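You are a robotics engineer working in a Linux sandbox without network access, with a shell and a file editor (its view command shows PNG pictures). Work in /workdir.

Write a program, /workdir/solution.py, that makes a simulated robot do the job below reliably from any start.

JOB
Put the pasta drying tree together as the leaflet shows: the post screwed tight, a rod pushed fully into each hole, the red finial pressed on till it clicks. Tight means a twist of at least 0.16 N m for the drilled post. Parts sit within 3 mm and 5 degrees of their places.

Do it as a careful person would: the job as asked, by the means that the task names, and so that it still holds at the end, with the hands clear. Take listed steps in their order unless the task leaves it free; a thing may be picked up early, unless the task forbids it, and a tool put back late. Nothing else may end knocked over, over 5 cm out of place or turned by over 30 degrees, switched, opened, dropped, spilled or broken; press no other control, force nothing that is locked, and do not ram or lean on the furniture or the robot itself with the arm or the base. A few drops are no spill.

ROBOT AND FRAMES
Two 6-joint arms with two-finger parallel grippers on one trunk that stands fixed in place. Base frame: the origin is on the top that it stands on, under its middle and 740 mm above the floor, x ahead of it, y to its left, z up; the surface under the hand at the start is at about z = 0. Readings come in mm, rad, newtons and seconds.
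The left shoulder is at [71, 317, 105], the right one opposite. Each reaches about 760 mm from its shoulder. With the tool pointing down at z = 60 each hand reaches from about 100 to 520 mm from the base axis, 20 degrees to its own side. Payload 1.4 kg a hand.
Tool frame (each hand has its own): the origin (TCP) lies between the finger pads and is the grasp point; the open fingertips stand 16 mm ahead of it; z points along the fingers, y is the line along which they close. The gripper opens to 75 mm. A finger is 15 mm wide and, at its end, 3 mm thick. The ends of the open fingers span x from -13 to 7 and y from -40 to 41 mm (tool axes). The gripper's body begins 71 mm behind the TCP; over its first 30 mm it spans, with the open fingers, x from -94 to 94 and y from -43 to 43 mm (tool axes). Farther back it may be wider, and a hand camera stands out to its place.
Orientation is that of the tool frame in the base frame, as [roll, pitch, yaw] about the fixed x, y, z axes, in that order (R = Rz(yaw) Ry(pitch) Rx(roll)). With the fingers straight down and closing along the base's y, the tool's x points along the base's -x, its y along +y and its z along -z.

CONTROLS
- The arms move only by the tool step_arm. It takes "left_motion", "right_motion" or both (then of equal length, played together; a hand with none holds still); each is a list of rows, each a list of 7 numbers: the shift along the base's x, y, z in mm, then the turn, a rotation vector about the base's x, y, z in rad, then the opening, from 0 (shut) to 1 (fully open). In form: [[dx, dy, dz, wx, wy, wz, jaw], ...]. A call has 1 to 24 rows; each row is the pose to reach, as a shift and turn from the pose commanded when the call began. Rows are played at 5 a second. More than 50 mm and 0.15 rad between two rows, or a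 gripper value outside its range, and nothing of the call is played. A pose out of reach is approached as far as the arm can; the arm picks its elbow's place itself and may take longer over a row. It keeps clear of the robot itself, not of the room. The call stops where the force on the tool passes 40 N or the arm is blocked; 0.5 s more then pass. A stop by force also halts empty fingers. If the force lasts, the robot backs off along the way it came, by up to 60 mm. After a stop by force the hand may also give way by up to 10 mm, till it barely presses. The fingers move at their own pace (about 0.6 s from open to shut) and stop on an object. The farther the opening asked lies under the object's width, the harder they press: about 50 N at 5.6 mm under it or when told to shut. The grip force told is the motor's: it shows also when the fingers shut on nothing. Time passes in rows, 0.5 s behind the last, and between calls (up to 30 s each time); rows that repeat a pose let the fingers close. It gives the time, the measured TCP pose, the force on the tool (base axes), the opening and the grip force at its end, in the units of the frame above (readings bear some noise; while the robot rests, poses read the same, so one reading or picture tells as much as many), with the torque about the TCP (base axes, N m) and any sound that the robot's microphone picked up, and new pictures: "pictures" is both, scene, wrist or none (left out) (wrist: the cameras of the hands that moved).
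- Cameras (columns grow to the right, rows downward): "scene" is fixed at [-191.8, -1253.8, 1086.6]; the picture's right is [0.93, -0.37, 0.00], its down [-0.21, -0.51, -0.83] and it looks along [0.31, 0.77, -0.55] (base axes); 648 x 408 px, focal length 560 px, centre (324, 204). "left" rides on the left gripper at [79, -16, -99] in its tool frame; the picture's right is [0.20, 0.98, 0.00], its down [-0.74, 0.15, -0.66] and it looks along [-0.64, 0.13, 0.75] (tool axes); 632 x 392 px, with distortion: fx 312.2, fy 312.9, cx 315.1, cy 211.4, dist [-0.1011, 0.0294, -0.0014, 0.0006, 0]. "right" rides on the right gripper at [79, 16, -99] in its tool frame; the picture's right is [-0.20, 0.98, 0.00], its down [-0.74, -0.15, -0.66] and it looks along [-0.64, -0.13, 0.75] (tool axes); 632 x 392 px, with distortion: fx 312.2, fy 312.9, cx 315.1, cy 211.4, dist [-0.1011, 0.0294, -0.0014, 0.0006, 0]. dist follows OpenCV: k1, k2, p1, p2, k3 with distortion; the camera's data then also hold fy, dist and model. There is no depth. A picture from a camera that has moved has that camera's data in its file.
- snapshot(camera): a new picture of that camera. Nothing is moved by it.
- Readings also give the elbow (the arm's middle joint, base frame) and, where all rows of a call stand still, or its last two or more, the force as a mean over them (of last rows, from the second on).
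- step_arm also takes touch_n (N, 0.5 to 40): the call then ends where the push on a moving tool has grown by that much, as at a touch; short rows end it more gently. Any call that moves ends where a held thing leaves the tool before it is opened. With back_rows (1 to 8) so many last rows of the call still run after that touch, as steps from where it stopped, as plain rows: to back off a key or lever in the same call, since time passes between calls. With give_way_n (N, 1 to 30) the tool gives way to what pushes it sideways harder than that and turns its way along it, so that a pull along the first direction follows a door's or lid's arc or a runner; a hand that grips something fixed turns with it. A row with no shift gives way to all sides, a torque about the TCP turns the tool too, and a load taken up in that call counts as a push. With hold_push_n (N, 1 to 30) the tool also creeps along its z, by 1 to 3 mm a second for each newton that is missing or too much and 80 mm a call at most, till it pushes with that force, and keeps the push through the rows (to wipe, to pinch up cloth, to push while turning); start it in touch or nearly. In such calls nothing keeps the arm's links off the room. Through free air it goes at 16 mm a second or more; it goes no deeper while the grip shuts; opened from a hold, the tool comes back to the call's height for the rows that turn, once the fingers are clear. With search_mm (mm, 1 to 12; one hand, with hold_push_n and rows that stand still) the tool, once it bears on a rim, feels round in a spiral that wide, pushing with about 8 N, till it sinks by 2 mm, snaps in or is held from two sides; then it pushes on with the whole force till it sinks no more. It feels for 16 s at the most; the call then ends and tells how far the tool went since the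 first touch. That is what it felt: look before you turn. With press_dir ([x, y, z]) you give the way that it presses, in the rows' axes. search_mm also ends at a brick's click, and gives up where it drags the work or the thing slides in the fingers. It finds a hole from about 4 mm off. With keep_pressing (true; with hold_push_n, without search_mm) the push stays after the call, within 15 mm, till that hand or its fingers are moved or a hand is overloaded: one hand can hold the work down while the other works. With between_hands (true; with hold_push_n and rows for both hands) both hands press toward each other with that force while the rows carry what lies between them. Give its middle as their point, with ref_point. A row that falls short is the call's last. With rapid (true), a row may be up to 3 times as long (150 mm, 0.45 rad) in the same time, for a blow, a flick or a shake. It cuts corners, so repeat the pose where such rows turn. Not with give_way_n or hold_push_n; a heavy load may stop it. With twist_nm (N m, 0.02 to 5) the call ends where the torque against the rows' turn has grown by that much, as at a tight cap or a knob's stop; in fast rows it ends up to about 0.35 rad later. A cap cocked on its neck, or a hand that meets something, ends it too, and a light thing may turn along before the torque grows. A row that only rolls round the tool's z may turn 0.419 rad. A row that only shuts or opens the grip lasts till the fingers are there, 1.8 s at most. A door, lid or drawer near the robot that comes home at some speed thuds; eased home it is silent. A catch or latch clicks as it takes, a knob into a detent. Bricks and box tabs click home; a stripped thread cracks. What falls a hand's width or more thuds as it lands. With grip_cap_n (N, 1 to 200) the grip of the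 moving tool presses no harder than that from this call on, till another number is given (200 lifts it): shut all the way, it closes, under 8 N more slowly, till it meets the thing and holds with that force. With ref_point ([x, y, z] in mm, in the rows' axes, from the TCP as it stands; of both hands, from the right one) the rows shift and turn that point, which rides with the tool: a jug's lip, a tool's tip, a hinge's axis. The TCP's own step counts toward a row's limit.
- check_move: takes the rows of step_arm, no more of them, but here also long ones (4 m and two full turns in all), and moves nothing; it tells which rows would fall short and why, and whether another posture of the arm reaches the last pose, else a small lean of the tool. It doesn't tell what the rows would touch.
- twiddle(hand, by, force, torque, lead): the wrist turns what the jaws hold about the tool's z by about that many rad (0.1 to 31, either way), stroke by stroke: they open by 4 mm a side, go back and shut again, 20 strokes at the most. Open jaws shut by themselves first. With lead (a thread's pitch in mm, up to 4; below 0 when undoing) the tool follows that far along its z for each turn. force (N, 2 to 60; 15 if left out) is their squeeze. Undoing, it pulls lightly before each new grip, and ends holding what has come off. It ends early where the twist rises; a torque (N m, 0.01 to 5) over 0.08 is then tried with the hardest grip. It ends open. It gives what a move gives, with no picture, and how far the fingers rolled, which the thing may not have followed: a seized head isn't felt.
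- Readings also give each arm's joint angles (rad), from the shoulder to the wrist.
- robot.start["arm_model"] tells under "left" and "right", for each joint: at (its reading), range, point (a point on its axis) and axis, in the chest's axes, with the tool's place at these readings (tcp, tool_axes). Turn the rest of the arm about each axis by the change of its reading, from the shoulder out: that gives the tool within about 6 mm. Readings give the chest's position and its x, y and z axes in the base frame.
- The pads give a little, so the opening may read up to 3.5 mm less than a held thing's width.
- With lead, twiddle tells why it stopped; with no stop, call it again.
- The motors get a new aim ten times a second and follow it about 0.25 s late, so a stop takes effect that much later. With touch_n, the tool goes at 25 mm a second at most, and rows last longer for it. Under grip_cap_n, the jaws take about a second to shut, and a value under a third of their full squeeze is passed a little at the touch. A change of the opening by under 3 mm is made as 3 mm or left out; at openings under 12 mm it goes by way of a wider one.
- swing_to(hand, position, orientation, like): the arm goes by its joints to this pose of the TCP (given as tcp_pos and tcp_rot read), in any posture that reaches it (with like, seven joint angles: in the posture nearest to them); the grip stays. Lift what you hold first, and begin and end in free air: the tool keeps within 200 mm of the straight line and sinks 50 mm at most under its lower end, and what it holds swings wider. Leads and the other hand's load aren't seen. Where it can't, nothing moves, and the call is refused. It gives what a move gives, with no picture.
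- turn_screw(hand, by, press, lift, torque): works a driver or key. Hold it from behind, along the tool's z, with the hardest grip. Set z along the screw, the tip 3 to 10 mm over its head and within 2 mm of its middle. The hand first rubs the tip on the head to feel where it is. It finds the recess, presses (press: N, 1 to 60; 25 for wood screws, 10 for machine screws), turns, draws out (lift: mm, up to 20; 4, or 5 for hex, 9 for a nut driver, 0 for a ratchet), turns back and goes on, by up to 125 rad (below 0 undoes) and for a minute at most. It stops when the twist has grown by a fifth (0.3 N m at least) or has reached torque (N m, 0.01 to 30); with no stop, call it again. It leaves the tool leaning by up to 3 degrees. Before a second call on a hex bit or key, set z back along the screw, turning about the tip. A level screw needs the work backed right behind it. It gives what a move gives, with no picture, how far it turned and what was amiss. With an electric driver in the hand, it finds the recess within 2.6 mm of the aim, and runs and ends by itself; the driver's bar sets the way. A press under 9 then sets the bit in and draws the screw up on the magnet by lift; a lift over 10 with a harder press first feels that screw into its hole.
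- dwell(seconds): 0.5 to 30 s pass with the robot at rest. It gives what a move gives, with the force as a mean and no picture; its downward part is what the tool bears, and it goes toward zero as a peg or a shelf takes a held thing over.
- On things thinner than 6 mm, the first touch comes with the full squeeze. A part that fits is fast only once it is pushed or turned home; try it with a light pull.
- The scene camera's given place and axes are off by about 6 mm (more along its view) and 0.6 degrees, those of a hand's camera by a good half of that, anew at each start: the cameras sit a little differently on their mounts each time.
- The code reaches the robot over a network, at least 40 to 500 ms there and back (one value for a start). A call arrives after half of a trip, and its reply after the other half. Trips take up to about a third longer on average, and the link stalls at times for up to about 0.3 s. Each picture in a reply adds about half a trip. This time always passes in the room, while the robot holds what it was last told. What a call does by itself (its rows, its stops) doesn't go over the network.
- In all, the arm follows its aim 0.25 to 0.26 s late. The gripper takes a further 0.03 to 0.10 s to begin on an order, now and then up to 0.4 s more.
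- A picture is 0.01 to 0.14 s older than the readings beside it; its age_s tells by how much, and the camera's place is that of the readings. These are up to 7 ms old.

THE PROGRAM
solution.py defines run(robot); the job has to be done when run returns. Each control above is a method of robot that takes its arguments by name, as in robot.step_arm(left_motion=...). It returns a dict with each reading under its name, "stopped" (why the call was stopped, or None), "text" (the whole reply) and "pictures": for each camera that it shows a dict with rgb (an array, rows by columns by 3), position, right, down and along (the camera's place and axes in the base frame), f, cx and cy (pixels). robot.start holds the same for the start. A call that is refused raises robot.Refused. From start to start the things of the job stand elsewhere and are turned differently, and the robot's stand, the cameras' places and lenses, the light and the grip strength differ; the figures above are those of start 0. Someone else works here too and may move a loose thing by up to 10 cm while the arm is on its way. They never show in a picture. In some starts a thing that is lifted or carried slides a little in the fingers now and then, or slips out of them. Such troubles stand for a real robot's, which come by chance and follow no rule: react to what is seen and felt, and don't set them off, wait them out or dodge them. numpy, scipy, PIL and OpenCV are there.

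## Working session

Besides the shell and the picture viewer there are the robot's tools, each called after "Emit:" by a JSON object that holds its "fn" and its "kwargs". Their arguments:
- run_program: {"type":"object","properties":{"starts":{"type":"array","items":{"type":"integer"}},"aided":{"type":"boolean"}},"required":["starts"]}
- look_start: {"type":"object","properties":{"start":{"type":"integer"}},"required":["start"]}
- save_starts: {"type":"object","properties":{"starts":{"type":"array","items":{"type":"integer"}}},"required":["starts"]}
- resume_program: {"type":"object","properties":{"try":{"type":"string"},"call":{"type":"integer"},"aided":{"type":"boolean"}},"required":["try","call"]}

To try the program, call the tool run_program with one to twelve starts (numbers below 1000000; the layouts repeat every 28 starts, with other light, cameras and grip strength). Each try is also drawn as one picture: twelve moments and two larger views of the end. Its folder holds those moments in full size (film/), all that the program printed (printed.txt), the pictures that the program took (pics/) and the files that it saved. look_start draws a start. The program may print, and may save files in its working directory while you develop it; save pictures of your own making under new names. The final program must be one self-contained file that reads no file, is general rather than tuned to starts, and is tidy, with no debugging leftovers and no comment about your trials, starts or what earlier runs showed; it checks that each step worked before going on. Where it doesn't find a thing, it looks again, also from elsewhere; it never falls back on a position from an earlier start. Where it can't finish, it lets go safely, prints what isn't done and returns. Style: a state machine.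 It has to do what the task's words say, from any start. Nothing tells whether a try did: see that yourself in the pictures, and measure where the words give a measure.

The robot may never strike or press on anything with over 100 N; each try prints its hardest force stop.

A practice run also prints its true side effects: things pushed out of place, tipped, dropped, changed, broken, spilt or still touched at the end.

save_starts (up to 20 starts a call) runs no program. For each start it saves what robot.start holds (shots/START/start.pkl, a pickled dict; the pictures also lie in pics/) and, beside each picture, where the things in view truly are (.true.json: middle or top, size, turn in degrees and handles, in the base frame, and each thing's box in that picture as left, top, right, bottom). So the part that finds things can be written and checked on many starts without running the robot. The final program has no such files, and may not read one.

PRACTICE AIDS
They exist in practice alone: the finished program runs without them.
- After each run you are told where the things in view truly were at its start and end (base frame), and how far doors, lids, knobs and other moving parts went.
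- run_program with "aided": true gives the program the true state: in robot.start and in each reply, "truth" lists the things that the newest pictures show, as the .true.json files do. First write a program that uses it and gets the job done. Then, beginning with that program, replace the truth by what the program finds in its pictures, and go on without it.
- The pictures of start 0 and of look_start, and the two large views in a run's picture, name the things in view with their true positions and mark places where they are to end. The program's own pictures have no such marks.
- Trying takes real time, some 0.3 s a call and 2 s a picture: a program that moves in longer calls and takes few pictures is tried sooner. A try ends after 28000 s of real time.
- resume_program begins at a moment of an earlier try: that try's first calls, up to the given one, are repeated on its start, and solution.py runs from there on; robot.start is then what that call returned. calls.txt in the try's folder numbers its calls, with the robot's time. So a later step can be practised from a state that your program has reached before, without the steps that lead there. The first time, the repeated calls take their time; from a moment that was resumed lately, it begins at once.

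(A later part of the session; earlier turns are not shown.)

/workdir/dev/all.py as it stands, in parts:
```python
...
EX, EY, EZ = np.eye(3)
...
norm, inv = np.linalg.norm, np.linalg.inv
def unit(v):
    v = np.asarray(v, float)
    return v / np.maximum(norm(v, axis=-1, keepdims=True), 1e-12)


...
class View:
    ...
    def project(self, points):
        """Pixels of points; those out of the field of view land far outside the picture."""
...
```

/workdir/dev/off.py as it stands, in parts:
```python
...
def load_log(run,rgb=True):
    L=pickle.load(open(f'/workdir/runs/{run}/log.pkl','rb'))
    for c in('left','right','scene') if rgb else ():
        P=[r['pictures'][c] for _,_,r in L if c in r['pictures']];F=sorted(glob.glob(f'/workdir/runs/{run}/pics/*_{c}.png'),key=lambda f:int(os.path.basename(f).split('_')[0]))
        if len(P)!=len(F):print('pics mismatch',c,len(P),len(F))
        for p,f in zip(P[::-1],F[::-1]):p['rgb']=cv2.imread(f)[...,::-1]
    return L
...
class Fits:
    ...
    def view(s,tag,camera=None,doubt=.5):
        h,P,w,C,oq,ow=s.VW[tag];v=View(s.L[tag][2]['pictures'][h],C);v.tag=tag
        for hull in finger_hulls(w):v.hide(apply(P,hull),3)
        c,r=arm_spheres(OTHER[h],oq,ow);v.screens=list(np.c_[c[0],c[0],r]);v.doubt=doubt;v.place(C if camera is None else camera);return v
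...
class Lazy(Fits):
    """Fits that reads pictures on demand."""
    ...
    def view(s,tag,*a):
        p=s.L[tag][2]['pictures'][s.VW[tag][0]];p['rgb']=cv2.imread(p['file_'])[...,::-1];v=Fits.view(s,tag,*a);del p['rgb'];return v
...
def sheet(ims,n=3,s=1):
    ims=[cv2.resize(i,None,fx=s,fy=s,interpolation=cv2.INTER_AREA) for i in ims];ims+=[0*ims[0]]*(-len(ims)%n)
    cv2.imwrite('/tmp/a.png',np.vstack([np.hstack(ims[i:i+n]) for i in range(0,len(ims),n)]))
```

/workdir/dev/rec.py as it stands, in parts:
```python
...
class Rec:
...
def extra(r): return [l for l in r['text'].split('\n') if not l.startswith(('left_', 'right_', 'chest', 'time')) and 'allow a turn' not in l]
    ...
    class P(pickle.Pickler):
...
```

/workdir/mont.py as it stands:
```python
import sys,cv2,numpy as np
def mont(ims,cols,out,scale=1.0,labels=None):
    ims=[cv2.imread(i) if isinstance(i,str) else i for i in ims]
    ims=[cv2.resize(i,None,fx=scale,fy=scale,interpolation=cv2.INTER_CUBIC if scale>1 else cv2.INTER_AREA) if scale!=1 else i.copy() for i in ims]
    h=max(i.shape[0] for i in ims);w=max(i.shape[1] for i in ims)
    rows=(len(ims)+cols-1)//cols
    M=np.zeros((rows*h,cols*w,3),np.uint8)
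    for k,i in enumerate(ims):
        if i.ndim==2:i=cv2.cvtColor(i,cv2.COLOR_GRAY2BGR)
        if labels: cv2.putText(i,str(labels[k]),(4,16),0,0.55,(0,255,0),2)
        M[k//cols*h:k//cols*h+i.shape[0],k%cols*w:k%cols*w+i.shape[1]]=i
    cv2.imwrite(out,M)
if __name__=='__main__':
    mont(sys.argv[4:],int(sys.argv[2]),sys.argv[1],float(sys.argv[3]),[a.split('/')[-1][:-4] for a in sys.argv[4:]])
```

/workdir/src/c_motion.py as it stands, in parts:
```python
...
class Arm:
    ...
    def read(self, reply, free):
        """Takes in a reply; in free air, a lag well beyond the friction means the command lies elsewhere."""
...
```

```bash
cd /workdir && cat dev/off.py dev/t77.py dev/t78.py dev/t52.py; ls runs/045*; cat oo
```

```text
import sys,glob,pickle,time,os
sys.path.insert(0,'/workdir')
exec(compile(''.join(open(f).read() for f in sorted(glob.glob('/workdir/src/[a-z]_*.py'))),'/workdir/dev/all.py','exec'))
open('/workdir/dev/all.py','w').write(''.join(open(f).read() for f in sorted(glob.glob('/workdir/src/[a-z]_*.py'))))
from mont import mont
np.set_printoptions(precision=1,suppress=True,linewidth=170)
def load_log(run,rgb=True):
    L=pickle.load(open(f'/workdir/runs/{run}/log.pkl','rb'))
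    for c in('left','right','scene') if rgb else ():
        P=[r['pictures'][c] for _,_,r in L if c in r['pictures']];F=sorted(glob.glob(f'/workdir/runs/{run}/pics/*_{c}.png'),key=lambda f:int(os.path.basename(f).split('_')[0]))
        if len(P)!=len(F):print('pics mismatch',c,len(P),len(F))
        for p,f in zip(P[::-1],F[::-1]):p['rgb']=cv2.imread(f)[...,::-1]
    return L
class Replay:
    Refused=RuntimeError
    def __init__(s,L):s.L=L;s.i=0;s.start=L[0][2]
    def __getattr__(s,k):
        def f(**a):
            s.i+=1;assert s.L[s.i][0]==k,(s.i,k,s.L[s.i][0]);return s.L[s.i][2]
        return f
def truth(L,upto=None):
    T={}
    for _,_,r in L[:upto]:
        for t in r.get('truth',[]):T[(t['name'],tuple(t.get('centre',[0])))]=t
    return list(T.values())
def show(v,pts=(),scale=1,crop=None,flip=True):
    im=cv2.resize(v.rgb[...,::-1],None,fx=scale,fy=scale,interpolation=cv2.INTER_CUBIC)
    for P,col in zip(pts,[(0,255,0),(255,0,255),(255,255,0),(0,255,255),(255,0,0)]*20):
        P=np.asarray(P);U=v.project(P) if P.shape[-1]==3 else P
        for u in U.reshape(-1,2):cv2.circle(im,tuple(np.round(((u+.5)*scale-.5)*16).astype(int)),12,col,-1,cv2.LINE_AA,4)
    if crop is not None:
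        c,w=crop;u=(v.project(c)*scale).astype(int);im=cv2.getRectSubPix(im,(w,w),(float(u[0]),float(u[1])))
    return np.ascontiguousarray(im[::-1,::-1]) if flip else im
def surveyed(run):
    f=f'/workdir/dev/cache_{run}.pkl';L=load_log(run)
    rig=Rig(Replay(L));shots=survey(rig);views=[s[3] for s in shots]
    if not os.path.exists(f):
        D=calibrate({h:a.model for h,a in rig.arms.items()},shots)[1];pickle.dump(([v.camera for v in views],D),open(f,'wb'))
    C,D=pickle.load(open(f,'rb'))
    for v,c in zip(views,C):v.place(c)
    return L,views,D
def align(A,B):
    A,B=np.array(A),np.array(B);R=Rotation.align_vectors(B-B.mean(0),A-A.mean(0))[0].as_matrix();return pose(R,B.mean(0)-R@A.mean(0))
exec(open('/workdir/dev/rec.py').read())
def kept(run,name):return thaw(open(glob.glob(f'/workdir/runs/{run}/*{name}.frz')[0],'rb').read())
def trace(run,h,a,b,cmd=None):
    L=load_log(run,False);C=pose_read(h,L[0][2]) if cmd is None else cmd
    for i,(n,A,r) in enumerate(L[:b+1]):
        if n!='step_arm':continue
        if h+'_motion' in A:m=np.array(A[h+'_motion'][-1]);C=pose(rot(m[3:6])@C[:3,:3],C[:3,3]+m[:3])
        if i>=a:
            q=joints_read(h,r);tau=jacobian(h,q).T@np.r_[np.array(r[h+'_force'])/1000,r[h+'_ft_torque']]
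            print(i,len(A.get(h+'_motion',[])),'q',(q*1000).round().astype(int),'lag',((ik(h,C)-q)*1000).round().astype(int),'tau/K',(-tau/STIFFNESS*1000).round().astype(int),r[h+'_grip_width'],extra(r))
def refine_dims(sets,outline,names,about=(0,0,0),bright=0.,spread=[2,2,2,.01,.01,.02],rounds=4):
    G=globals();items=[[v,T] for V,T in sets for v in V]
    for it in range(rounds):
        H=np.diag([1/(0.1 if 'STEP' in n or 'TILT' in n else 3.)**2 for n in names]);g=np.zeros(len(names));res=[]
        for v,T0 in items:
            v.doubt=0;f=fit([v],outline,T0,spread,(3,1.5,1),bright,about);T=f.T
            if f.count<20:continue
            P=lambda:moved_outline(T,outline(apply(inv(T),v.eye)));O=P();pts,nrm,off,w=edge_offsets(v,O,1.5,bright);i=cdist(pts,O[:,0]).argmin(1)
            cols=[]
            for n in names:
                G[n]+=1e-5;cols.append(((v.project(P()[i,0])-v.project(pts))*nrm).sum(1)/1e-5);G[n]-=1e-5
            s=((v.project(pts[:,None]+.05*T[:3,:3].T)-v.project(pts)[:,None])*nrm[:,None]).sum(-1)/.05;B=np.c_[s,np.cross(apply(inv(T),pts)-about,s)];A=np.array(cols).T
            w=w/(1+(off/.7)**2)**2/.5**2;Hb=np.linalg.inv(B.T@(w[:,None]*B)+np.diag(np.array(spread)**-2.));C=A.T@(w[:,None]*B)
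            H+=A.T@(w[:,None]*A)-C@Hb@C.T;g+=A.T@(w*off)-C@Hb@(B.T@(w*off))*0;res+=list(abs(off))
        d=np.linalg.solve(H,g)
        for n,x in zip(names,d):G[n]+=0.7*x
    print('res',np.median(res),{n:(round(G[n]/(DEG if 'STEP' in n or 'TILT' in n else 1),2).item(),round(s,3).item()) for n,s in zip(names,np.sqrt(np.diag(np.linalg.inv(H))))})
class Fits:
    def __init__(s,run):s.L=load_log(run);s.F,s.VW=pickle.load(open(f'/workdir/runs/{run}/fits.pkl','rb'))
    def view(s,tag,camera=None,doubt=.5):
        h,P,w,C,oq,ow=s.VW[tag];v=View(s.L[tag][2]['pictures'][h],C);v.tag=tag
        for hull in finger_hulls(w):v.hide(apply(P,hull),3)
        c,r=arm_spheres(OTHER[h],oq,ow);v.screens=list(np.c_[c[0],c[0],r]);v.doubt=doubt;v.place(C if camera is None else camera);return v
    def bodies(s,f):
        B=[]
        for name,T,sp,ab,vs,mv in f['pre']:
            B.append(Body({'rod':ROD,'foot':FOOT,'finial':FINIAL,'post':drilled(range(f['filled'],HOLES)),None:None}[name],T,sp,ab,[s.view(*v) for v in vs]))
        for b,p in zip(B,f['pre']):b.moved_by=[B[i] for i in p[5]]
        return B
    def true(s,tag,name):return [t for t in s.L[tag][2].get('truth',[]) if name in t['name'] and 'board' not in t['name']]
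def draw(B,scale=1,crop=None):
    return [show(v,[moved_outline(b.T,b.part.outline(apply(inv(b.T),v.eye)))[:,0] for b in B if b.part],scale,crop,False) for c in B for v in c.views]
class Lazy(Fits):
    """Fits that reads pictures on demand."""
    def __init__(s,run):
        s.run=run;s.L=load_log(run,False);s.F,s.VW=pickle.load(open(f'/workdir/runs/{run}/fits.pkl','rb'))
        for c in('left','right'):
            P=[r['pictures'][c] for _,_,r in s.L if c in r['pictures']];F=sorted(glob.glob(f'/workdir/runs/{run}/pics/*_{c}.png'),key=lambda f:int(os.path.basename(f).split('_')[0]))
            for p,f in zip(P[::-1],F[::-1]):p['file_']=f
    def view(s,tag,*a):
        p=s.L[tag][2]['pictures'][s.VW[tag][0]];p['rgb']=cv2.imread(p['file_'])[...,::-1];v=Fits.view(s,tag,*a);del p['rgb'];return v
RUNS=sorted(os.path.basename(os.path.dirname(f)) for f in glob.glob('/workdir/runs/*/fits.pkl') if int(f.split('/')[3][:3])in(33,38,39) or int(f.split('/')[3][:3])>39)
def tag_of(f):return f['pre'][-1][4][0][0]
def sheet(ims,n=3,s=1):
    ims=[cv2.resize(i,None,fx=s,fy=s,interpolation=cv2.INTER_AREA) for i in ims];ims+=[0*ims[0]]*(-len(ims)%n)
    cv2.imwrite('/tmp/a.png',np.vstack([np.hstack(ims[i:i+n]) for i in range(0,len(ims),n)]))
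exec(open('/workdir/dev/off.py').read())
np.set_printoptions(precision=2)
J=kept('045_start12','cp_702_fetch_rod');W=J.world;C=W.clutter
print(C[C[:,0]<480].round(),W.base)
grip=inv(lengthwise(0).T);k=8
post=pose(rot(EZ*(SIDE[J.pusher]*96*DEG-k*HOLE_STEP)),np.r_[J.site,J.post[2,3]])
for around in (0,1,2):
    T=post@seated_rod(k)@pose(rot(EZ*around))@inv(grip)@pose(p=90*grip[:3,2]);q=ik('right',T)
    print(q,slack(q),W.within('right',T,q,.1),W.gaps('right',q,ROD_JAW,NOTHING,NOTHING,things={}))
    c,r=arm_spheres('right',q,30);D=cdist(c[0],C[:,:3])-r[:,None]-28;print(D.min(),C[D.min(0).argmin()])
print(J.plan_push(post,grip)[0]);W.clutter=NOTHING;print(J.plan_push(post,grip)[0])
exec(open('/workdir/dev/off.py').read())
for f in sorted(glob.glob('runs/0[34]*/cp_*_fetch_post.frz')):
    try:J=thaw(open(f,'rb').read())
    except Exception as e:continue
    C=J.world.clutter;C=C[(C[:,0]<450)&(C[:,0]>-100)&(abs(C[:,1])<600)];print(f.split('/')[1],len(J.world.clutter),C[:,:3].round().astype(int).tolist())
exec(open('/workdir/dev/off.py').read())
X=Fits(sys.argv[1]);ims=[]
for f in X.F:
    if f['n'] in map(int,sys.argv[2:]):
        for tag,pts in f['pics'][-1:]:
            im=show(X.view(tag),pts,1,flip=False);cv2.putText(im,'%d %s'%(f['n'],['%.2f/%d'%q for q in f['q'][:2]]),(5,385),0,.6,(0,255,255),2)
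            if ims and ims[-1][0]==f['n']:ims.pop()
            ims.append((f['n'],im))
ims=[cv2.resize(i,None,fx=.85,fy=.85,interpolation=cv2.INTER_AREA) for _,i in ims];ims+=[0*ims[0]]*(-len(ims)%3)
cv2.imwrite('/tmp/a.png',np.vstack([np.hstack(ims[i:i+3]) for i in range(0,len(ims),3)]))
runs/045_start12:
calls.txt
cp_210_find_tree.frz
cp_218_turn_tree.frz
cp_250_find_tree.frz
cp_255_turn_tree.frz
cp_265_fetch_rod.frz
cp_270_pass_rod.frz
cp_280_hold_post.frz
cp_280_pass_rod.frz
cp_284_start_rod.frz
cp_296_push_rod.frz
cp_308_check_rod.frz
cp_310_turn_tree.frz
cp_320_fetch_rod.frz
cp_325_pass_rod.frz
cp_334_hold_post.frz
cp_334_pass_rod.frz
cp_339_start_rod.frz
cp_347_push_rod.frz
cp_361_check_rod.frz
cp_363_turn_tree.frz
cp_373_fetch_rod.frz
cp_378_pass_rod.frz
cp_387_hold_post.frz
cp_387_pass_rod.frz
cp_392_start_rod.frz
cp_400_push_rod.frz
cp_414_check_rod.frz
cp_416_turn_tree.frz
cp_427_fetch_rod.frz
cp_432_pass_rod.frz
cp_442_hold_post.frz
cp_442_pass_rod.frz
cp_447_start_rod.frz
cp_454_push_rod.frz
cp_466_check_rod.frz
cp_468_turn_tree.frz
cp_478_fetch_rod.frz
cp_483_pass_rod.frz
cp_494_hold_post.frz
cp_494_pass_rod.frz
cp_498_start_rod.frz
cp_507_push_rod.frz
cp_521_check_rod.frz
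cp_525_turn_tree.frz
cp_536_fetch_rod.frz
cp_542_pass_rod.frz
cp_54_fetch_post.frz
cp_552_hold_post.frz
cp_552_pass_rod.frz
cp_557_start_rod.frz
cp_567_push_rod.frz
cp_580_check_rod.frz
cp_584_turn_tree.frz
cp_596_fetch_rod.frz
cp_59_set_post.frz
cp_602_pass_rod.frz
cp_612_hold_post.frz
cp_612_pass_rod.frz
cp_616_start_rod.frz
cp_624_push_rod.frz
cp_638_check_rod.frz
cp_640_turn_tree.frz
cp_652_fetch_rod.frz
cp_657_pass_rod.frz
cp_667_hold_post.frz
cp_667_pass_rod.frz
cp_671_start_rod.frz
cp_678_push_rod.frz
cp_690_check_rod.frz
cp_692_turn_tree.frz
cp_702_fetch_rod.frz
cp_707_pass_rod.frz
cp_717_hold_post.frz
cp_717_pass_rod.frz
cp_717_recover.frz
cp_719_find_tree.frz
cp_725_hold_post.frz
cp_725_pass_rod.frz
cp_725_recover.frz
cp_725_turn_tree.frz
cp_727_find_tree.frz
cp_733_hold_post.frz
cp_733_pass_rod.frz
cp_733_recover.frz
cp_733_turn_tree.frz
cp_735_find_tree.frz
cp_740_hold_post.frz
cp_740_pass_rod.frz
cp_740_recover.frz
cp_740_turn_tree.frz
cp_746_find_tree.frz
cp_753_fetch_rod.frz
cp_753_turn_tree.frz
cp_76_screw_post.frz
cp_772_fetch_rod.frz
cp_785_turn_tree.frz
cp_791_recover.frz
cp_796_find_tree.frz
cp_801_turn_tree.frz
cp_838_find_tree.frz
cp_844_pass_rod.frz
cp_844_turn_tree.frz
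cp_850_recover.frz
cp_852_find_tree.frz
cp_858_pass_rod.frz
cp_858_turn_tree.frz
cp_865_recover.frz
cp_867_find_tree.frz
cp_873_pass_rod.frz
cp_873_turn_tree.frz
cp_880_recover.frz
cp_882_find_tree.frz
cp_890_pass_rod.frz
cp_890_turn_tree.frz
cp_899_give_up.frz
cp_909_None.frz
film
film.png
fits.pkl
log.pkl
out.txt
pics
printed.txt
solution.py

runs/045_start14:
calls.txt
cp_194_find_tree.frz
cp_201_turn_tree.frz
cp_232_find_tree.frz
cp_237_fetch_rod.frz
cp_237_turn_tree.frz
cp_242_pass_rod.frz
cp_253_hold_post.frz
cp_253_pass_rod.frz
cp_258_start_rod.frz
cp_265_push_rod.frz
cp_277_check_rod.frz
cp_279_turn_tree.frz
cp_289_fetch_rod.frz
cp_294_pass_rod.frz
cp_304_hold_post.frz
cp_304_pass_rod.frz
cp_309_start_rod.frz
cp_316_push_rod.frz
cp_328_check_rod.frz
cp_330_turn_tree.frz
cp_340_fetch_rod.frz
cp_345_pass_rod.frz
cp_354_hold_post.frz
cp_354_pass_rod.frz
cp_358_start_rod.frz
cp_366_push_rod.frz
cp_379_check_rod.frz
cp_381_turn_tree.frz
cp_391_fetch_rod.frz
cp_396_pass_rod.frz
cp_405_hold_post.frz
cp_405_pass_rod.frz
cp_409_start_rod.frz
cp_415_push_rod.frz
cp_429_check_rod.frz
cp_432_turn_tree.frz
cp_443_fetch_rod.frz
cp_448_pass_rod.frz
cp_457_hold_post.frz
cp_457_pass_rod.frz
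cp_461_start_rod.frz
cp_470_push_rod.frz
cp_482_check_rod.frz
cp_484_turn_tree.frz
cp_494_fetch_rod.frz
cp_499_pass_rod.frz
cp_509_hold_post.frz
cp_509_pass_rod.frz
cp_513_start_rod.frz
cp_519_push_rod.frz
cp_531_check_rod.frz
cp_535_turn_tree.frz
cp_546_fetch_rod.frz
cp_54_fetch_post.frz
cp_551_pass_rod.frz
cp_562_hold_post.frz
cp_562_pass_rod.frz
cp_566_start_rod.frz
cp_577_push_rod.frz
cp_590_check_rod.frz
cp_592_turn_tree.frz
cp_59_set_post.frz
cp_603_fetch_rod.frz
cp_607_recover.frz
cp_612_find_tree.frz
cp_618_fetch_rod.frz
cp_618_turn_tree.frz
cp_623_pass_rod.frz
cp_623_turn_tree.frz
cp_632_pass_rod.frz
cp_642_hold_post.frz
cp_642_pass_rod.frz
cp_646_start_rod.frz
cp_657_push_rod.frz
cp_670_check_rod.frz
cp_672_turn_tree.frz
cp_683_fetch_rod.frz
cp_693_recover.frz
cp_695_find_tree.frz
cp_700_fetch_rod.frz
cp_700_turn_tree.frz
cp_709_recover.frz
cp_711_find_tree.frz
cp_717_fetch_rod.frz
cp_717_turn_tree.frz
cp_730_pass_rod.frz
cp_730_turn_tree.frz
cp_740_pass_rod.frz
cp_749_hold_post.frz
cp_749_pass_rod.frz
cp_753_start_rod.frz
cp_761_push_rod.frz
cp_774_check_rod.frz
cp_776_retighten.frz
cp_785_find_tree.frz
cp_78_screw_post.frz
cp_791_fetch_finial.frz
cp_805_pass_finial.frz
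cp_815_pass_finial.frz
cp_824_pass_finial.frz
cp_824_set_finial.frz
cp_841_press_finial.frz
cp_856_finish.frz
cp_859_None.frz
film
film.png
fits.pkl
log.pkl
out.txt
pics
printed.txt
solution.py

runs/045_start8:
calls.txt
cp_1025_fetch_rod.frz
cp_1046_turn_tree.frz
cp_1084_find_tree.frz
cp_1089_pass_rod.frz
cp_1089_turn_tree.frz
cp_1096_recover.frz
cp_1101_find_tree.frz
cp_1107_pass_rod.frz
cp_1107_turn_tree.frz
cp_1114_recover.frz
cp_1119_find_tree.frz
cp_1125_pass_rod.frz
cp_1125_turn_tree.frz
cp_1134_pass_rod.frz
cp_1143_hold_post.frz
cp_1143_pass_rod.frz
cp_1147_start_rod.frz
cp_1155_push_rod.frz
cp_1165_check_rod.frz
cp_1169_recover.frz
cp_1174_find_tree.frz
cp_1180_turn_tree.frz
cp_1190_fetch_rod.frz
cp_1202_pass_rod.frz
cp_1202_turn_tree.frz
cp_1211_hold_post.frz
cp_1211_pass_rod.frz
cp_1215_start_rod.frz
cp_1226_push_rod.frz
cp_1241_check_rod.frz
cp_1243_retighten.frz
cp_1253_find_tree.frz
cp_1259_fetch_finial.frz
cp_1267_recover.frz
cp_1269_find_tree.frz
cp_1274_fetch_finial.frz
cp_1301_recover.frz
cp_1306_find_tree.frz
cp_1311_fetch_finial.frz
cp_1327_recover.frz
cp_1329_find_tree.frz
cp_1334_fetch_finial.frz
cp_1346_recover.frz
cp_1348_find_tree.frz
cp_1354_fetch_finial.frz
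cp_1370_recover.frz
cp_1372_find_tree.frz
cp_1377_fetch_finial.frz
cp_1386_recover.frz
cp_1388_find_tree.frz
cp_1393_fetch_finial.frz
cp_1445_pass_finial.frz
cp_1455_pass_finial.frz
cp_1466_pass_finial.frz
cp_1466_set_finial.frz
cp_1499_press_finial.frz
cp_1515_finish.frz
cp_1517_None.frz
cp_209_find_tree.frz
cp_217_turn_tree.frz
cp_235_fetch_rod.frz
cp_240_pass_rod.frz
cp_249_hold_post.frz
cp_249_pass_rod.frz
cp_255_start_rod.frz
cp_270_push_rod.frz
cp_281_check_rod.frz
cp_284_turn_tree.frz
cp_295_fetch_rod.frz
cp_300_pass_rod.frz
cp_309_hold_post.frz
cp_309_pass_rod.frz
cp_313_start_rod.frz
cp_323_push_rod.frz
cp_336_check_rod.frz
cp_338_turn_tree.frz
cp_348_fetch_rod.frz
cp_353_pass_rod.frz
cp_362_hold_post.frz
cp_362_pass_rod.frz
cp_367_start_rod.frz
cp_378_push_rod.frz
cp_391_check_rod.frz
cp_393_turn_tree.frz
cp_403_fetch_rod.frz
cp_408_pass_rod.frz
cp_417_hold_post.frz
cp_417_pass_rod.frz
cp_421_start_rod.frz
cp_431_push_rod.frz
cp_445_check_rod.frz
cp_448_turn_tree.frz
cp_459_fetch_rod.frz
cp_465_pass_rod.frz
cp_475_hold_post.frz
cp_475_pass_rod.frz
cp_479_start_rod.frz
cp_494_push_rod.frz
cp_508_check_rod.frz
cp_512_turn_tree.frz
cp_523_fetch_rod.frz
cp_528_pass_rod.frz
cp_537_pass_rod.frz
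cp_547_hold_post.frz
cp_547_pass_rod.frz
cp_54_fetch_post.frz
cp_551_start_rod.frz
cp_559_push_rod.frz
cp_572_check_rod.frz
cp_574_turn_tree.frz
cp_585_fetch_rod.frz
cp_590_pass_rod.frz
cp_599_pass_rod.frz
cp_59_set_post.frz
cp_608_hold_post.frz
cp_608_pass_rod.frz
cp_612_start_rod.frz
cp_620_push_rod.frz
cp_634_check_rod.frz
cp_642_hold_post.frz
cp_646_regrip_rod.frz
cp_650_push_rod.frz
cp_672_check_rod.frz
cp_676_turn_tree.frz
cp_687_fetch_rod.frz
cp_691_recover.frz
cp_696_find_tree.frz
cp_702_fetch_rod.frz
cp_702_turn_tree.frz
cp_707_pass_rod.frz
cp_707_turn_tree.frz
cp_716_pass_rod.frz
cp_726_hold_post.frz
cp_726_pass_rod.frz
cp_730_start_rod.frz
cp_742_push_rod.frz
cp_755_check_rod.frz
cp_757_turn_tree.frz
cp_767_fetch_rod.frz
cp_778_recover.frz
cp_77_screw_post.frz
cp_783_find_tree.frz
cp_788_fetch_rod.frz
cp_788_turn_tree.frz
cp_827_recover.frz
cp_832_find_tree.frz
cp_837_fetch_rod.frz
cp_837_turn_tree.frz
cp_866_fetch_rod.frz
cp_899_recover.frz
cp_906_find_tree.frz
cp_912_turn_tree.frz
cp_943_find_tree.frz
cp_948_fetch_rod.frz
cp_948_turn_tree.frz
cp_986_recover.frz
cp_991_find_tree.frz
cp_996_fetch_rod.frz
cp_996_turn_tree.frz
film
film.png
fits.pkl
log.pkl
out.txt
pics
printed.txt
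solution.py
#!/bin/bash
# oo [run] : very compact log
cd /workdir; ./o $1 | grep -v "^ stroke\|^ left \|^ plan\|^ screwed\|^> check\|^ grain\|^ post \|^ finial -\?[0-9]\|^$\|^ press [0-9.]* \[.*\] \[\]" | sed 's/ H \[.*//; s/needed.*proud//' | awk '/^ off/{printf " %s x%d", $1, NF-1; next} /^ push/{printf "%s", $0; next} {print}' | cut -c1-230
```

```bash
cd /workdir && python3 dev/t78.py 2>&1 | cut -c1-400; grep -n "def calibrate" -A62 src/b_model.py | tail -30
```

```text
030_start0 91 [[389, -584, 174], [417, -587, 177]]
030_start17 97 []
030_start7 86 []
031_start17 101 [[420, -572, 167], [449, -571, 169]]
031_start3 94 []
031_start7 88 []
032_start12 90 []
032_start17 84 [[435, -569, 173]]
032_start7 83 []
033_start12 90 []
033_start16 91 []
033_start19 92 []
038_start2 88 []
038_start44 95 []
038_start45 83 []
039_start63 92 []
039_start66 94 [[430, -581, 172], [422, -577, 170]]
039_start76 98 []
041_start32 88 []
041_start39 84 []
041_start50 92 []
044_start12 87 []
044_start44 97 []
044_start50 89 []
045_start12 99 [[273, -266, 318], [270, -257, 331], [274, -252, 334]]
045_start14 89 [[449, 204, 76]]
045_start8 82 []
244-        p = np.einsum("nji,nj->ni", R, sight)
245-        z = np.maximum(p[:, 2:], 30)
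246-        miss = (p[:, :2] / z - flat) * f
247-        weight = (p[:, 2] > 30) / np.sqrt(1 + (miss ** 2).sum(1) / tolerance ** 2) / max(0.5, tolerance / 3)
248-        D = np.concatenate([np.eye(2) / z[:, None], (-p[:, :2] / z ** 2)[..., None]], 2) * f * weight[:, None, None]
249-        Jp = D @ R.transpose(0, 2, 1)
250-        Jc = np.concatenate([-Jp, Jp @ skew(sight)], 2)
251-        r = (miss * weight[:, None])[..., None]
252-        Hp = np.eye(3) * (30 / norm(points - [200, 0, 250], axis=1) ** 2)[:, None, None]
253-        Hc, W = np.zeros((n, 6, n, 6)), np.zeros((len(points), n, 6, 3))
254-        gp, gc = np.zeros((len(points), 3, 1)), np.zeros((n, 6, 1))
255-        np.add.at(Hp, spot, Jp.transpose(0, 2, 1) @ Jp)
256-        np.add.at(gp, spot, Jp.transpose(0, 2, 1) @ r)
257-        np.add.at(gc, seen, Jc.transpose(0, 2, 1) @ r)
258-        np.add.at(Hc.transpose(0, 2, 1, 3), (seen, seen), Jc.transpose(0, 2, 1) @ Jc)
259-        W[spot[rows], seen[rows]] = Jc.transpose(0, 2, 1) @ Jp
260-        W, Hp = W.reshape(len(points), 6 * n, 3), np.linalg.inv(Hp)
261-        Y = W @ Hp
262-        H = Hc.reshape(6 * n, 6 * n) - np.tensordot(Y, W, ([0, 2], [0, 2]))
263-        g = gc.ravel() - (Y @ gp).sum(0)[:, 0]
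264-        H, g = spreading.T @ H @ spreading + np.diag(spread ** -2.0), spreading.T @ g + x / spread ** 2
265-        for hand, seen_at in tips.items():
266-            part = slice(12 * HANDS.index(hand) + 6, 12 * HANDS.index(hand) + 12)
267-            for side, target in zip((-1, 1), seen_at):
268-                t = apply(inv(models[hand].mount), FINGERTIP * [1, side, 1])
269-                off = (t[:2] / t[2] - target) * f
270-                J = f / t[2] * np.c_[np.eye(2), -t[:2] / t[2]] @ np.c_[-np.eye(3), skew(t[None])[0]]
271-                trust = 1 / 0.5 ** 2 / (1 + off @ off / (3 * tolerance) ** 2)
272-                H[part, part] += trust * J.T @ J
273-                g[part] += trust * J.T @ off
```

```bash
cd /workdir && python3 dev/t52.py 045_start8 688 689 690 691 775 776 777 824 825 826 896 897 898 983 984 985 && grep -n "TROUBLE" runs/045_start8/out.txt | cut -c1-200; sed -n 686,694p runs/045_start8/calls.txt | cut -c1-200
```

```text
174:  TROUBLE 642 the rod stands out []
187:  TROUBLE 691 the left hand missed the rod [('fetch_rod', 2335), ('pick', 1728), ('g', 2830), ('close_on', 1672)]
215:  TROUBLE 778 the left hand missed the rod [('fetch_rod', 2335), ('pick', 1728), ('g', 2830), ('close_on', 1672)]
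221:  TROUBLE 827 the left hand missed the rod [('fetch_rod', 2335), ('pick', 1728), ('g', 2830), ('close_on', 1672)]
227:  TROUBLE 858 no rod is within reach []
230:  TROUBLE 899 the left hand missed the rod [('fetch_rod', 2335), ('pick', 1728), ('g', 2830), ('close_on', 1672)]
247:  TROUBLE 986 the left hand missed the rod [('fetch_rod', 2335), ('pick', 1728), ('g', 2830), ('close_on', 1672)]
253:  TROUBLE 1017 no rod is within reach []
274:  TROUBLE 1096 the right hand missed the rod [('pass_rod', 2362), ('pass_over', 2342), ('hand_over', 1787), ('g', 2830), ('close_on', 1672)]
281:  TROUBLE 1114 the right hand missed the rod [('pass_rod', 2362), ('pass_over', 2342), ('hand_over', 1787), ('g', 2830), ('close_on', 1672)]
298:  TROUBLE 1169 the rod has fallen from its hole [('check_rod', 2516)]
328:  TROUBLE 1267 the finial isn't where it was [('fetch_finial', 2556)]
339:  TROUBLE 1301 the finial is out of reach [('fetch_finial', 2573)]
344:  TROUBLE 1327 the finial isn't where it was [('fetch_finial', 2556)]
349:  TROUBLE 1346 the right arm can't reach [('fetch_finial', 2553), ('look_at', 1638), ('go', 1610)]
353:  TROUBLE 1370 the finial isn't where it was [('fetch_finial', 2556)]
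357:  TROUBLE 1386 the right arm can't reach [('fetch_finial', 2553), ('look_at', 1638), ('go', 1610)]
686 1712.8 s snapshot
687 1716.2 s step_arm
688 1719.1 s step_arm
689 1719.6 s snapshot
690 1722.2 s step_arm
691 1724.2 s step_arm
692 1726.6 s step_arm
693 1728.4 s step_arm
694 1730.5 s step_arm
```

View /tmp/a.png

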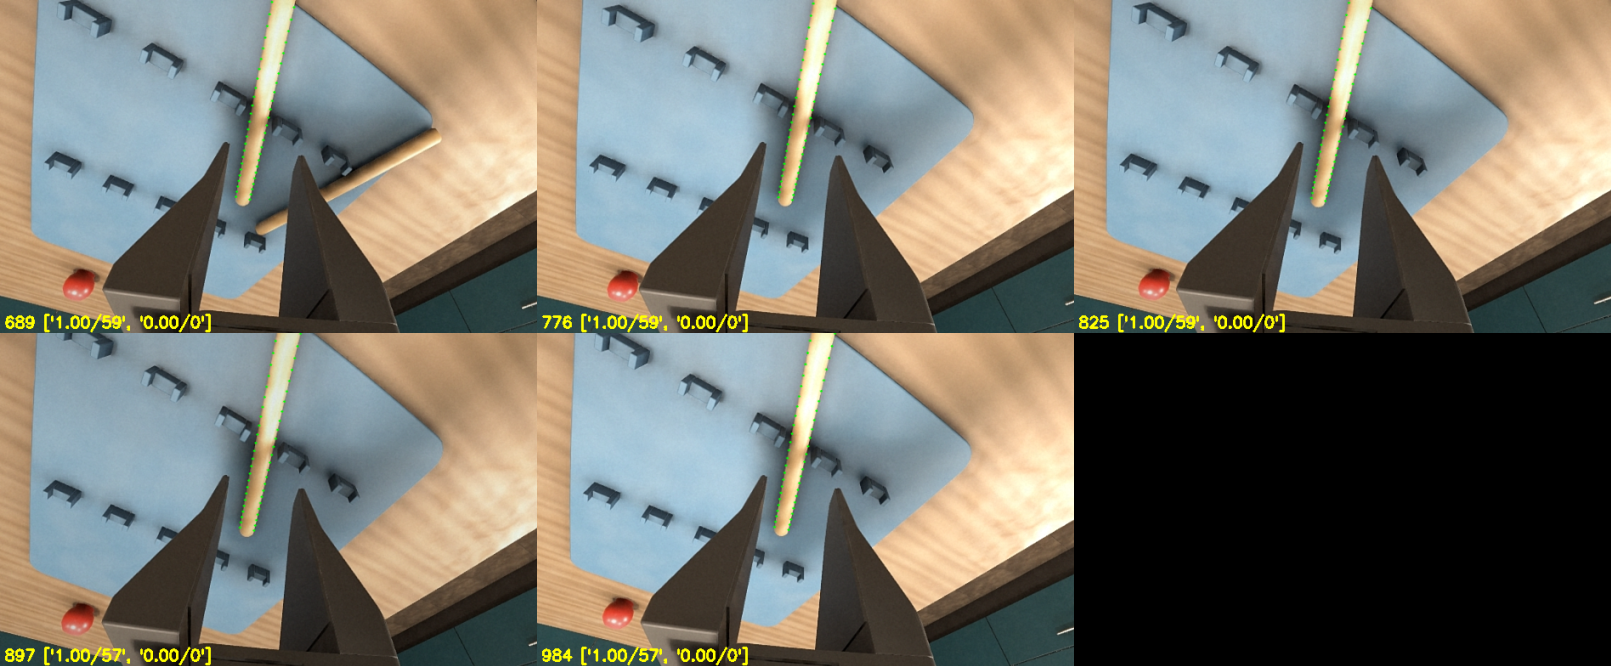

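```bash
cd /workdir && cat > dev/t79.py <<'E'
exec(open('/workdir/dev/off.py').read())
np.set_printoptions(precision=2)
run=sys.argv[1];X=Lazy(run);L=X.L
for n in map(int,sys.argv[2:]):
    f=[f for f in X.F if f['n']==n][-1]
    print(n,{k:(v if k not in('pics','pre') else '') for k,v in f.items()})
    print(' pre',f['pre'][0][1][:3,3],f['pre'][0][1][:3,2])
    print(' truth',[(t['name'],t.get('centre'),t.get('turn_deg')) for t in L[n][2].get('truth',[]) if 'rod' in t['name']])
    h=X.VW[n][0]
    for i in range(n,n+4):
        r=L[i][2];print('  ',i,L[i][0],r[h+'_tcp_pos'],r[h+'_tcp_rot'],r[h+'_force'],r[h+'_grip_width'],r.get('stopped'),extra(r))
E
python3 dev/t79.py 045_start8 689 776 | cut -c1-600; sed -n 1,200p src/c_motion.py | grep -n "def holds" -A12
```

```text
689 {'n': 689, 'who': 'pick', 'pre': '', 'filled': 7, 'reaches': (8, 4, 2), 'T': [array([[ -0.34,   0.02,   0.94, 233.47],
       [  0.94,   0.01,   0.34, 264.56],
       [ -0.  ,   1.  ,  -0.02,  12.73],
       [  0.  ,   0.  ,   0.  ,   1.  ]]), array([[ 1.,  0., -0.,  0.],
       [-0.,  1., -0.,  0.],
       [ 0.,  0.,  1.,  0.],
       [ 0.,  0.,  0.,  1.]])], 'q': [(np.float64(1.0), 59), (np.float64(0.0), 0)], 'pics': ''}
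 pre [234.49 265.09  12.95] [ 0.94  0.34 -0.02]
 truth [('beech rod', [404.0, -122.0, 208.0], None), ('beech rod', [396.0, -71.0, 226.0], None), ('beech rod', [360.0, -39.0, 245.0], None), ('beech rod', [238.0, 267.0, 14.0], None), ('beech rod', [262.0, 356.0, 14.0], None), ('beech rod', [259.0, -119.0, 136.0], None), ('beech rod', [283.0, -163.0, 154.0], None), ('beech rod', [333.0, -182.0, 172.0], None), ('beech rod', [380.0, -164.0, 190.0], None), ('left rod board', [340.0, 255.0, 12.0], None), ('right rod board', [340.0, -376.0, 18.0], None)]
75:    def holds(self, part):
76-        return self.jaw == 0 and abs(self.width - part.width) < 2.3 + part.width / 10
77-
78-    def load(self, q):
79-        if not self.part:
80-            return np.zeros(6)
81-        return joint_torques(self.hand, q, -EZ * self.part.weight, self.held[:, :3].mean(0))
82-
83-    def read(self, reply, free):
84-        """Takes in a reply; in free air, a lag well beyond the friction means the command lies elsewhere."""
85-        self.motors = motor_angles(self.hand, reply)
86-        self.width = reply[self.hand + "_grip_width"]
87-        self.force = np.array(reply.get(self.hand + "_mean force", reply[self.hand + "_force"]))Traceback (most recent call last):
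  File "/workdir/dev/t79.py", line 11, in <module>
    r=L[i][2];print('  ',i,L[i][0],r[h+'_tcp_pos'],r[h+'_tcp_rot'],r[h+'_force'],r[h+'_grip_width'],r.get('stopped'),extra(r))
                                   ~^^^^^^^^^^^^^^
KeyError: 'left_tcp_pos'
```

```bash
cd /workdir && sed -i 's/for i in range(n,n+4):/for i in [n-1,n+1,n+2]:/' dev/t79.py && python3 dev/t79.py 045_start8 689 776 825 | grep "^   " | cut -c1-600; python3 - <<'E'
exec(open('/workdir/dev/off.py').read())
L=load_log('045_start8',False)
for i in(690,691):print(L[i][1]);print(L[i][2]['text'][:1500])
E
```

```text
       [  0.94,   0.01,   0.34, 264.56],
       [ -0.  ,   1.  ,  -0.02,  12.73],
       [  0.  ,   0.  ,   0.  ,   1.  ]]), array([[ 1.,  0., -0.,  0.],
       [-0.,  1., -0.,  0.],
       [ 0.,  0.,  1.,  0.],
       [ 0.,  0.,  0.,  1.]])], 'q': [(np.float64(1.0), 59), (np.float64(0.0), 0)], 'pics': ''}
   688 step_arm [236.5, 269.2, 84.5] [3.128, -0.008, -2.764] [0.4, 1.8, 1.8] 34.0 None []
   690 step_arm [234.4, 267.5, 39.3] [3.126, -0.016, -2.767] [2.8, 3.1, 19.8] 33.8 None []
   691 step_arm [238.0, 257.6, 39.4] [-3.101, -0.016, -2.766] [2.2, 1.9, 18.4] 0.0 None []
       [  0.94,   0.01,   0.34, 264.87],
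       [ -0.  ,   1.  ,  -0.02,  12.45],
       [  0.  ,   0.  ,   0.  ,   1.  ]]), array([[ 1.,  0., -0.,  0.],
       [-0.,  1., -0.,  0.],
       [ 0.,  0.,  1.,  0.],
       [ 0.,  0.,  0.,  1.]])], 'q': [(np.float64(1.0), 59), (np.float64(0.0), 0)], 'pics': ''}
   775 step_arm [237.2, 266.8, 85.0] [3.128, -0.003, -2.784] [-2.5, 0.0, 0.3] 34.5 None []
   777 step_arm [235.0, 268.0, 33.6] [3.133, -0.005, -2.771] [2.5, -1.5, 12.2] 34.5 None []
   778 step_arm [235.0, 267.7, 33.7] [3.134, -0.003, -2.77] [2.3, -1.3, 13.1] 31.7 None []
       [  0.94,   0.  ,   0.34, 265.04],
       [  0.  ,   1.  ,  -0.  ,  12.18],
       [  0.  ,   0.  ,   0.  ,   1.  ]]), array([[ 1.,  0., -0.,  0.],
       [-0.,  1., -0.,  0.],
       [ 0.,  0.,  1.,  0.],
       [ 0.,  0.,  0.,  1.]])], 'q': [(np.float64(1.0), 59), (np.float64(0.0), 0)], 'pics': ''}
   824 step_arm [235.2, 267.8, 82.7] [3.124, 0.009, -2.77] [1.0, 0.5, 1.8] 34.3 None []
   826 step_arm [235.9, 267.1, 33.9] [3.123, 0.011, -2.772] [1.5, 0.8, 15.3] 34.0 None []
   827 step_arm [236.0, 266.8, 33.9] [3.126, 0.01, -2.77] [-0.3, 0.9, 15.6] 32.0 None []
{'left_motion': [[-0.22055482787703795, 0.6238312869944593, -6.0310045504598975, -0.0036965448657826786, -0.00307693039141724, 0.0006814643897236373, 0.4533333333333333], [-0.3887945293437838, 0.7009648177635768, -18.1337667460906, -0.00509272323453104, -0.0054638783967643064, 0.0008101359020350209, 0.4533333333333333], [-0.40699849910856756, 0.26378769424235315, -30.25929319512926, -0.0038792982314165042, -0.006173758982006893, 0.0004056681598484468, 0.4533333333333333], [-0.3595223857422809, -0.17864574662542054, -42.384692631317535, -0.0026676145814551262, -0.006886168961891957, 1.6274037248681423e-06, 0.4533333333333333], [-0.32484346593741975, -0.6203979359307823, -54.510196830328255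, -0.0014563794713030234, -0.007602648391923638, -0.0004024824960663335, 0.4533333333333333], [-0.3734599470677722, -0.8359596999360406, -60.57310508878146, -0.0008494140455619775, -0.00796377396765685, -0.0006051108834261963, 0.4533333333333333], [-0.3734599470677722, -0.8359596999360406, -60.57310508878146, -0.0008494140455619775, -0.00796377396765685, -0.0006051108834261963, 0.4533333333333333]]}
time: 1722.2
left_tcp_pos: [234.4, 267.5, 39.3]
left_tcp_rot: [3.126, -0.016, -2.767]
left_force: [2.8, 3.1, 19.8]
left_ft_torque: [-0.22, -0.12, 0.05]
left_grip_width: 33.8
left_grip_force: 0.1
left_joint angles: [0.08, -0.136, 0.0, 2.302, 0.997, 1.578, 0.456]
left_elbow: [44.0, 301.1, 367.0]
right_tcp_pos: [273.0, -128.0, 266.0]
right_tcp_rot: [2.535, 1.482, 2.936]
right_force: [2.2, 0.0, 1.7]
right_ft_torque: [0.01, -0.06, 0.01]
right_grip_width: 66.2
right_grip_force: 0.0
right_joint angles: [1.025, -0.937, 0.0, 2.478, 0.12, 2.19, 0.103]
right_elbow: [-39.9, -465.0, 261.1]
left joints allow a turn about the tool's z of: [2.793, -1.571]
chest position: [-0.1, -0.1, 105.1]
chest axes: [[1.0, 0.0, 0.0002], [0.0, 1.0, 0.0002], [-0.0002, -0.0002, 1.0]]
{'left_motion': [[-2.8421709430404007e-13, -3.240074875066057e-12, 1.9895196601282805e-13, -1.9533082350486798e-14, 1.7293479249174662e-15, 4.669298170775239e-16, 0.0], [-2.8421709430404007e-13, -3.240074875066057e-12, 1.9895196601282805e-13, -1.9533082350486798e-14, 1.7293479249174662e-15, 4.669298170775239e-16, 0.0], [-2.8421709430404007e-13, -3.240074875066057e-12, 1.9895196601282805e-13, -1.9533082350486798e-14, 1.7293479249174662e-15, 4.669298170775239e-16, 0.0]]}
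time: 1724.2
left_tcp_pos: [238.0, 257.6, 39.4]
left_tcp_rot: [-3.101, -0.016, -2.766]
left_force: [2.2, 1.9, 18.4]
left_mean force: [2.26, 1.31, 18.89]
left_ft_torque: [-0.08, 0.04, -0.06]
left_grip_width: 0.0
left_grip_force: 46.1
left_joint angles: [0.086, -0.14, 0.0, 2.306, 0.972, 1.527, 0.463]
left_elbow: [43.0, 301.0, 366.1]
right_tcp_pos: [272.8, -128.0, 266.0]
right_tcp_rot: [2.538, 1.482, 2.939]
right_force: [2.3, -0.1, 1.5]
right_mean force: [1.89, 0.16, 1.96]
right_ft_torque: [0.05, -0.06, 0.04]
right_grip_width: 66.2
right_grip_force: 0.1
right_joint angles: [1.025, -0.937, 0.0, 2.478, 0.12, 2.19, 0.105]
right_elbow: [-39.9, -465.0, 261.1]
left joints allow a turn about the tool's z of: [2.793, -1.571]
chest position: [-0.1, -0.1, 105.1]
chest axes: [[1.0, 0.0, 0.0002], [0.0, 1.0, 0.0002], [-0.0002, -0.0002, 1.0]]
```

```bash
cd /workdir && cat > dev/t80.py <<'E'
exec(open('/workdir/dev/off.py').read())
L=load_log(sys.argv[1],False);known=[]
for i,(n,A,r) in enumerate(L):
    for t in r.get('truth',[]):
        if 'centre' in t and t['centre'][2]<35 and ('rod' in t['name'] or 'finial' in t['name']):
            c=np.array(t['centre'])
            if not any(k[0]==t['name'] and norm(c-k[1])<3 for k in known):known.append((t['name'],c));print(i,t['name'],c,{k:v for k,v in t.items() if k not in('name','centre','box','size')})
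E
python3 dev/t80.py 045_start8 | cut -c1-200; echo;python3 dev/t80.py 045_start14 | cut -c1-200
```

```text
0 beech rod [300. 156.  24.] {'yaw': 0.0, 'tilt': 9, 'foot_top_z': [17.0, 31.0]}
0 beech rod [300. 201.  24.] {'yaw': 0.0, 'tilt': 9, 'foot_top_z': [17.0, 31.0]}
0 beech rod [408. 215.  14.] {'yaw': 87.0, 'tilt': 11, 'foot_top_z': [7.0, 21.0]}
0 beech rod [239. 267.  14.] {'yaw': 21.0, 'tilt': 11, 'foot_top_z': [7.0, 21.0]}
0 beech rod [263. 356.  14.] {'yaw': -19.0, 'tilt': 11, 'foot_top_z': [7.0, 21.0]}
0 beech rod [ 300. -346.   24.] {'yaw': 0.0, 'tilt': 9, 'foot_top_z': [17.0, 31.0]}
0 beech rod [ 392. -387.   21.] {'yaw': -175.0, 'tilt': 8, 'foot_top_z': [7.0, 36.0]}
0 beech rod [ 300. -436.   24.] {'yaw': 0.0, 'tilt': 9, 'foot_top_z': [17.0, 31.0]}
0 beech rod [ 300. -481.   24.] {'yaw': 0.0, 'tilt': 9, 'foot_top_z': [17.0, 31.0]}
0 left rod board [340. 255.  12.] {'yaw': -90.0, 'tilt': 0, 'foot_top_z': [0.0, 24.0]}
0 right rod board [ 340. -375.   18.] {'yaw': -90.0, 'tilt': 0, 'foot_top_z': [0.0, 35.0]}
2 red finial [570. 189.  18.] {'yaw': -45.0, 'tilt': 0, 'foot_top_z': [0.0, 35.0]}
986 beech rod [237. 271.  14.] {'yaw': 20.0, 'tilt': 11, 'foot_top_z': [7.0, 21.0]}
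986 left rod board [339. 258.  12.] {'yaw': -91.0, 'tilt': 0, 'foot_top_z': [0.0, 24.0]}
1164 beech rod [270.  61.   6.] {'yaw': 49.0, 'tilt': 0, 'foot_top_z': [0.0, 12.0]}

0 beech rod [250. 406.  24.] {'yaw': 0.0, 'tilt': 8, 'foot_top_z': [17.0, 31.0]}
0 beech rod [250. 451.  24.] {'yaw': 0.0, 'tilt': 8, 'foot_top_z': [17.0, 31.0]}
0 beech rod [360. 569.  14.] {'yaw': 87.0, 'tilt': 0, 'foot_top_z': [8.0, 20.0]}
0 beech rod [250. 541.  24.] {'yaw': 0.0, 'tilt': 8, 'foot_top_z': [17.0, 31.0]}
0 beech rod [250. 586.  24.] {'yaw': 0.0, 'tilt': 8, 'foot_top_z': [17.0, 31.0]}
0 beech rod [317. -79.  14.] {'yaw': 2.0, 'tilt': 5, 'foot_top_z': [7.0, 21.0]}
0 beech rod [ 250. -144.   24.] {'yaw': 3.0, 'tilt': 9, 'foot_top_z': [17.0, 31.0]}
0 beech rod [ 252. -189.   24.] {'yaw': 3.0, 'tilt': 9, 'foot_top_z': [17.0, 31.0]}
0 beech rod [ 254. -234.   24.] {'yaw': 3.0, 'tilt': 9, 'foot_top_z': [17.0, 31.0]}
0 red finial [202. 682.  18.] {'yaw': -51.0, 'tilt': 0, 'foot_top_z': [0.0, 35.0]}
0 right rod board [ 289. -126.   18.] {'yaw': -87.0, 'tilt': 0, 'foot_top_z': [0.0, 35.0]}
0 left rod board [290. 505.  12.] {'yaw': -90.0, 'tilt': 0, 'foot_top_z': [0.0, 24.0]}
344 beech rod [250. 538.  24.] {'yaw': 0.0, 'tilt': 10, 'foot_top_z': [17.0, 31.0]}
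395 beech rod [250. 581.  24.] {'yaw': 0.0, 'tilt': 11, 'foot_top_z': [17.0, 31.0]}
395 left rod board [290. 501.  12.] {'yaw': -90.0, 'tilt': 0, 'foot_top_z': [0.0, 24.0]}
447 beech rod [356. 567.  14.] {'yaw': 87.0, 'tilt': 12, 'foot_top_z': [7.0, 21.0]}
606 beech rod [322. -82.  14.] {'yaw': 1.0, 'tilt': 11, 'foot_top_z': [7.0, 21.0]}
606 right rod board [ 293. -129.   18.] {'yaw': -89.0, 'tilt': 0, 'foot_top_z': [0.0, 35.0]}
607 beech rod [331. -49.  14.] {'yaw': -6.0, 'tilt': 103, 'foot_top_z': [7.0, 21.0]}
607 beech rod [ 260. -230.   24.] {'yaw': 1.0, 'tilt': 11, 'foot_top_z': [17.0, 31.0]}
607 right rod board [ 296. -124.   18.] {'yaw': -89.0, 'tilt': 0, 'foot_top_z': [0.0, 35.0]}
793 red finial [278. 694.  18.] {'yaw': -39.0, 'tilt': 0, 'foot_top_z': [0.0, 35.0]}
```

```bash
cd /workdir && cat > dev/t81.py <<'E'
exec(open('/workdir/dev/off.py').read())
X=Lazy('045_start8');ims=[]
picks=[f for f in X.F if f['who']=='pick'];print([(f['n'],f['T'][0][:3,3].round().tolist()) for f in picks])
for f in [picks[i] for i in (1,2,3,4)]:
    v=X.view(f['n']);T=f['T'][0];c=T[:3,3];a=unit(T[:3,2]*[1,1,0]);b=np.cross(EZ,a)
    g=np.mgrid[-130:130:.5,-130:130:.5];P=c*[1,1,0]+g[0][...,None]*a+g[1][...,None]*b+EZ*(c[2]-6)
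    U=v.project(P.reshape(-1,3)).reshape(520,520,2).astype(np.float32)
    im=cv2.remap(v.rgb[...,::-1].copy(),U[...,0],U[...,1],cv2.INTER_CUBIC)
    for k in range(-120,121,20):cv2.line(im,(0,260+2*k),(12,260+2*k),(0,255,255),1);cv2.line(im,(260+2*k,0),(260+2*k,12),(0,255,255),1);cv2.putText(im,str(k),(14,264+2*k),0,.35,(0,0,255),1)
    ims.append(im)
sheet(ims,2)
E
python3 dev/t81.py
```

```text
[(56, [191.0, -280.0, 36.0]), (237, [289.0, -348.0, 22.0]), (297, [380.0, -391.0, 18.0]), (350, [288.0, -438.0, 22.0]), (405, [288.0, -484.0, 22.0]), (462, [295.0, 153.0, 22.0]), (525, [295.0, 197.0, 21.0]), (587, [404.0, 210.0, 8.0]), (689, [233.0, 265.0, 13.0]), (704, [259.0, 354.0, 12.0]), (776, [233.0, 265.0, 12.0]), (825, [232.0, 265.0, 12.0]), (897, [236.0, 267.0, 11.0]), (984, [231.0, 264.0, 13.0]), (1043, [187.0, 252.0, 12.0]), (1199, [263.0, 58.0, 5.0]), (1442, [565.0, 184.0, 9.0])]
```

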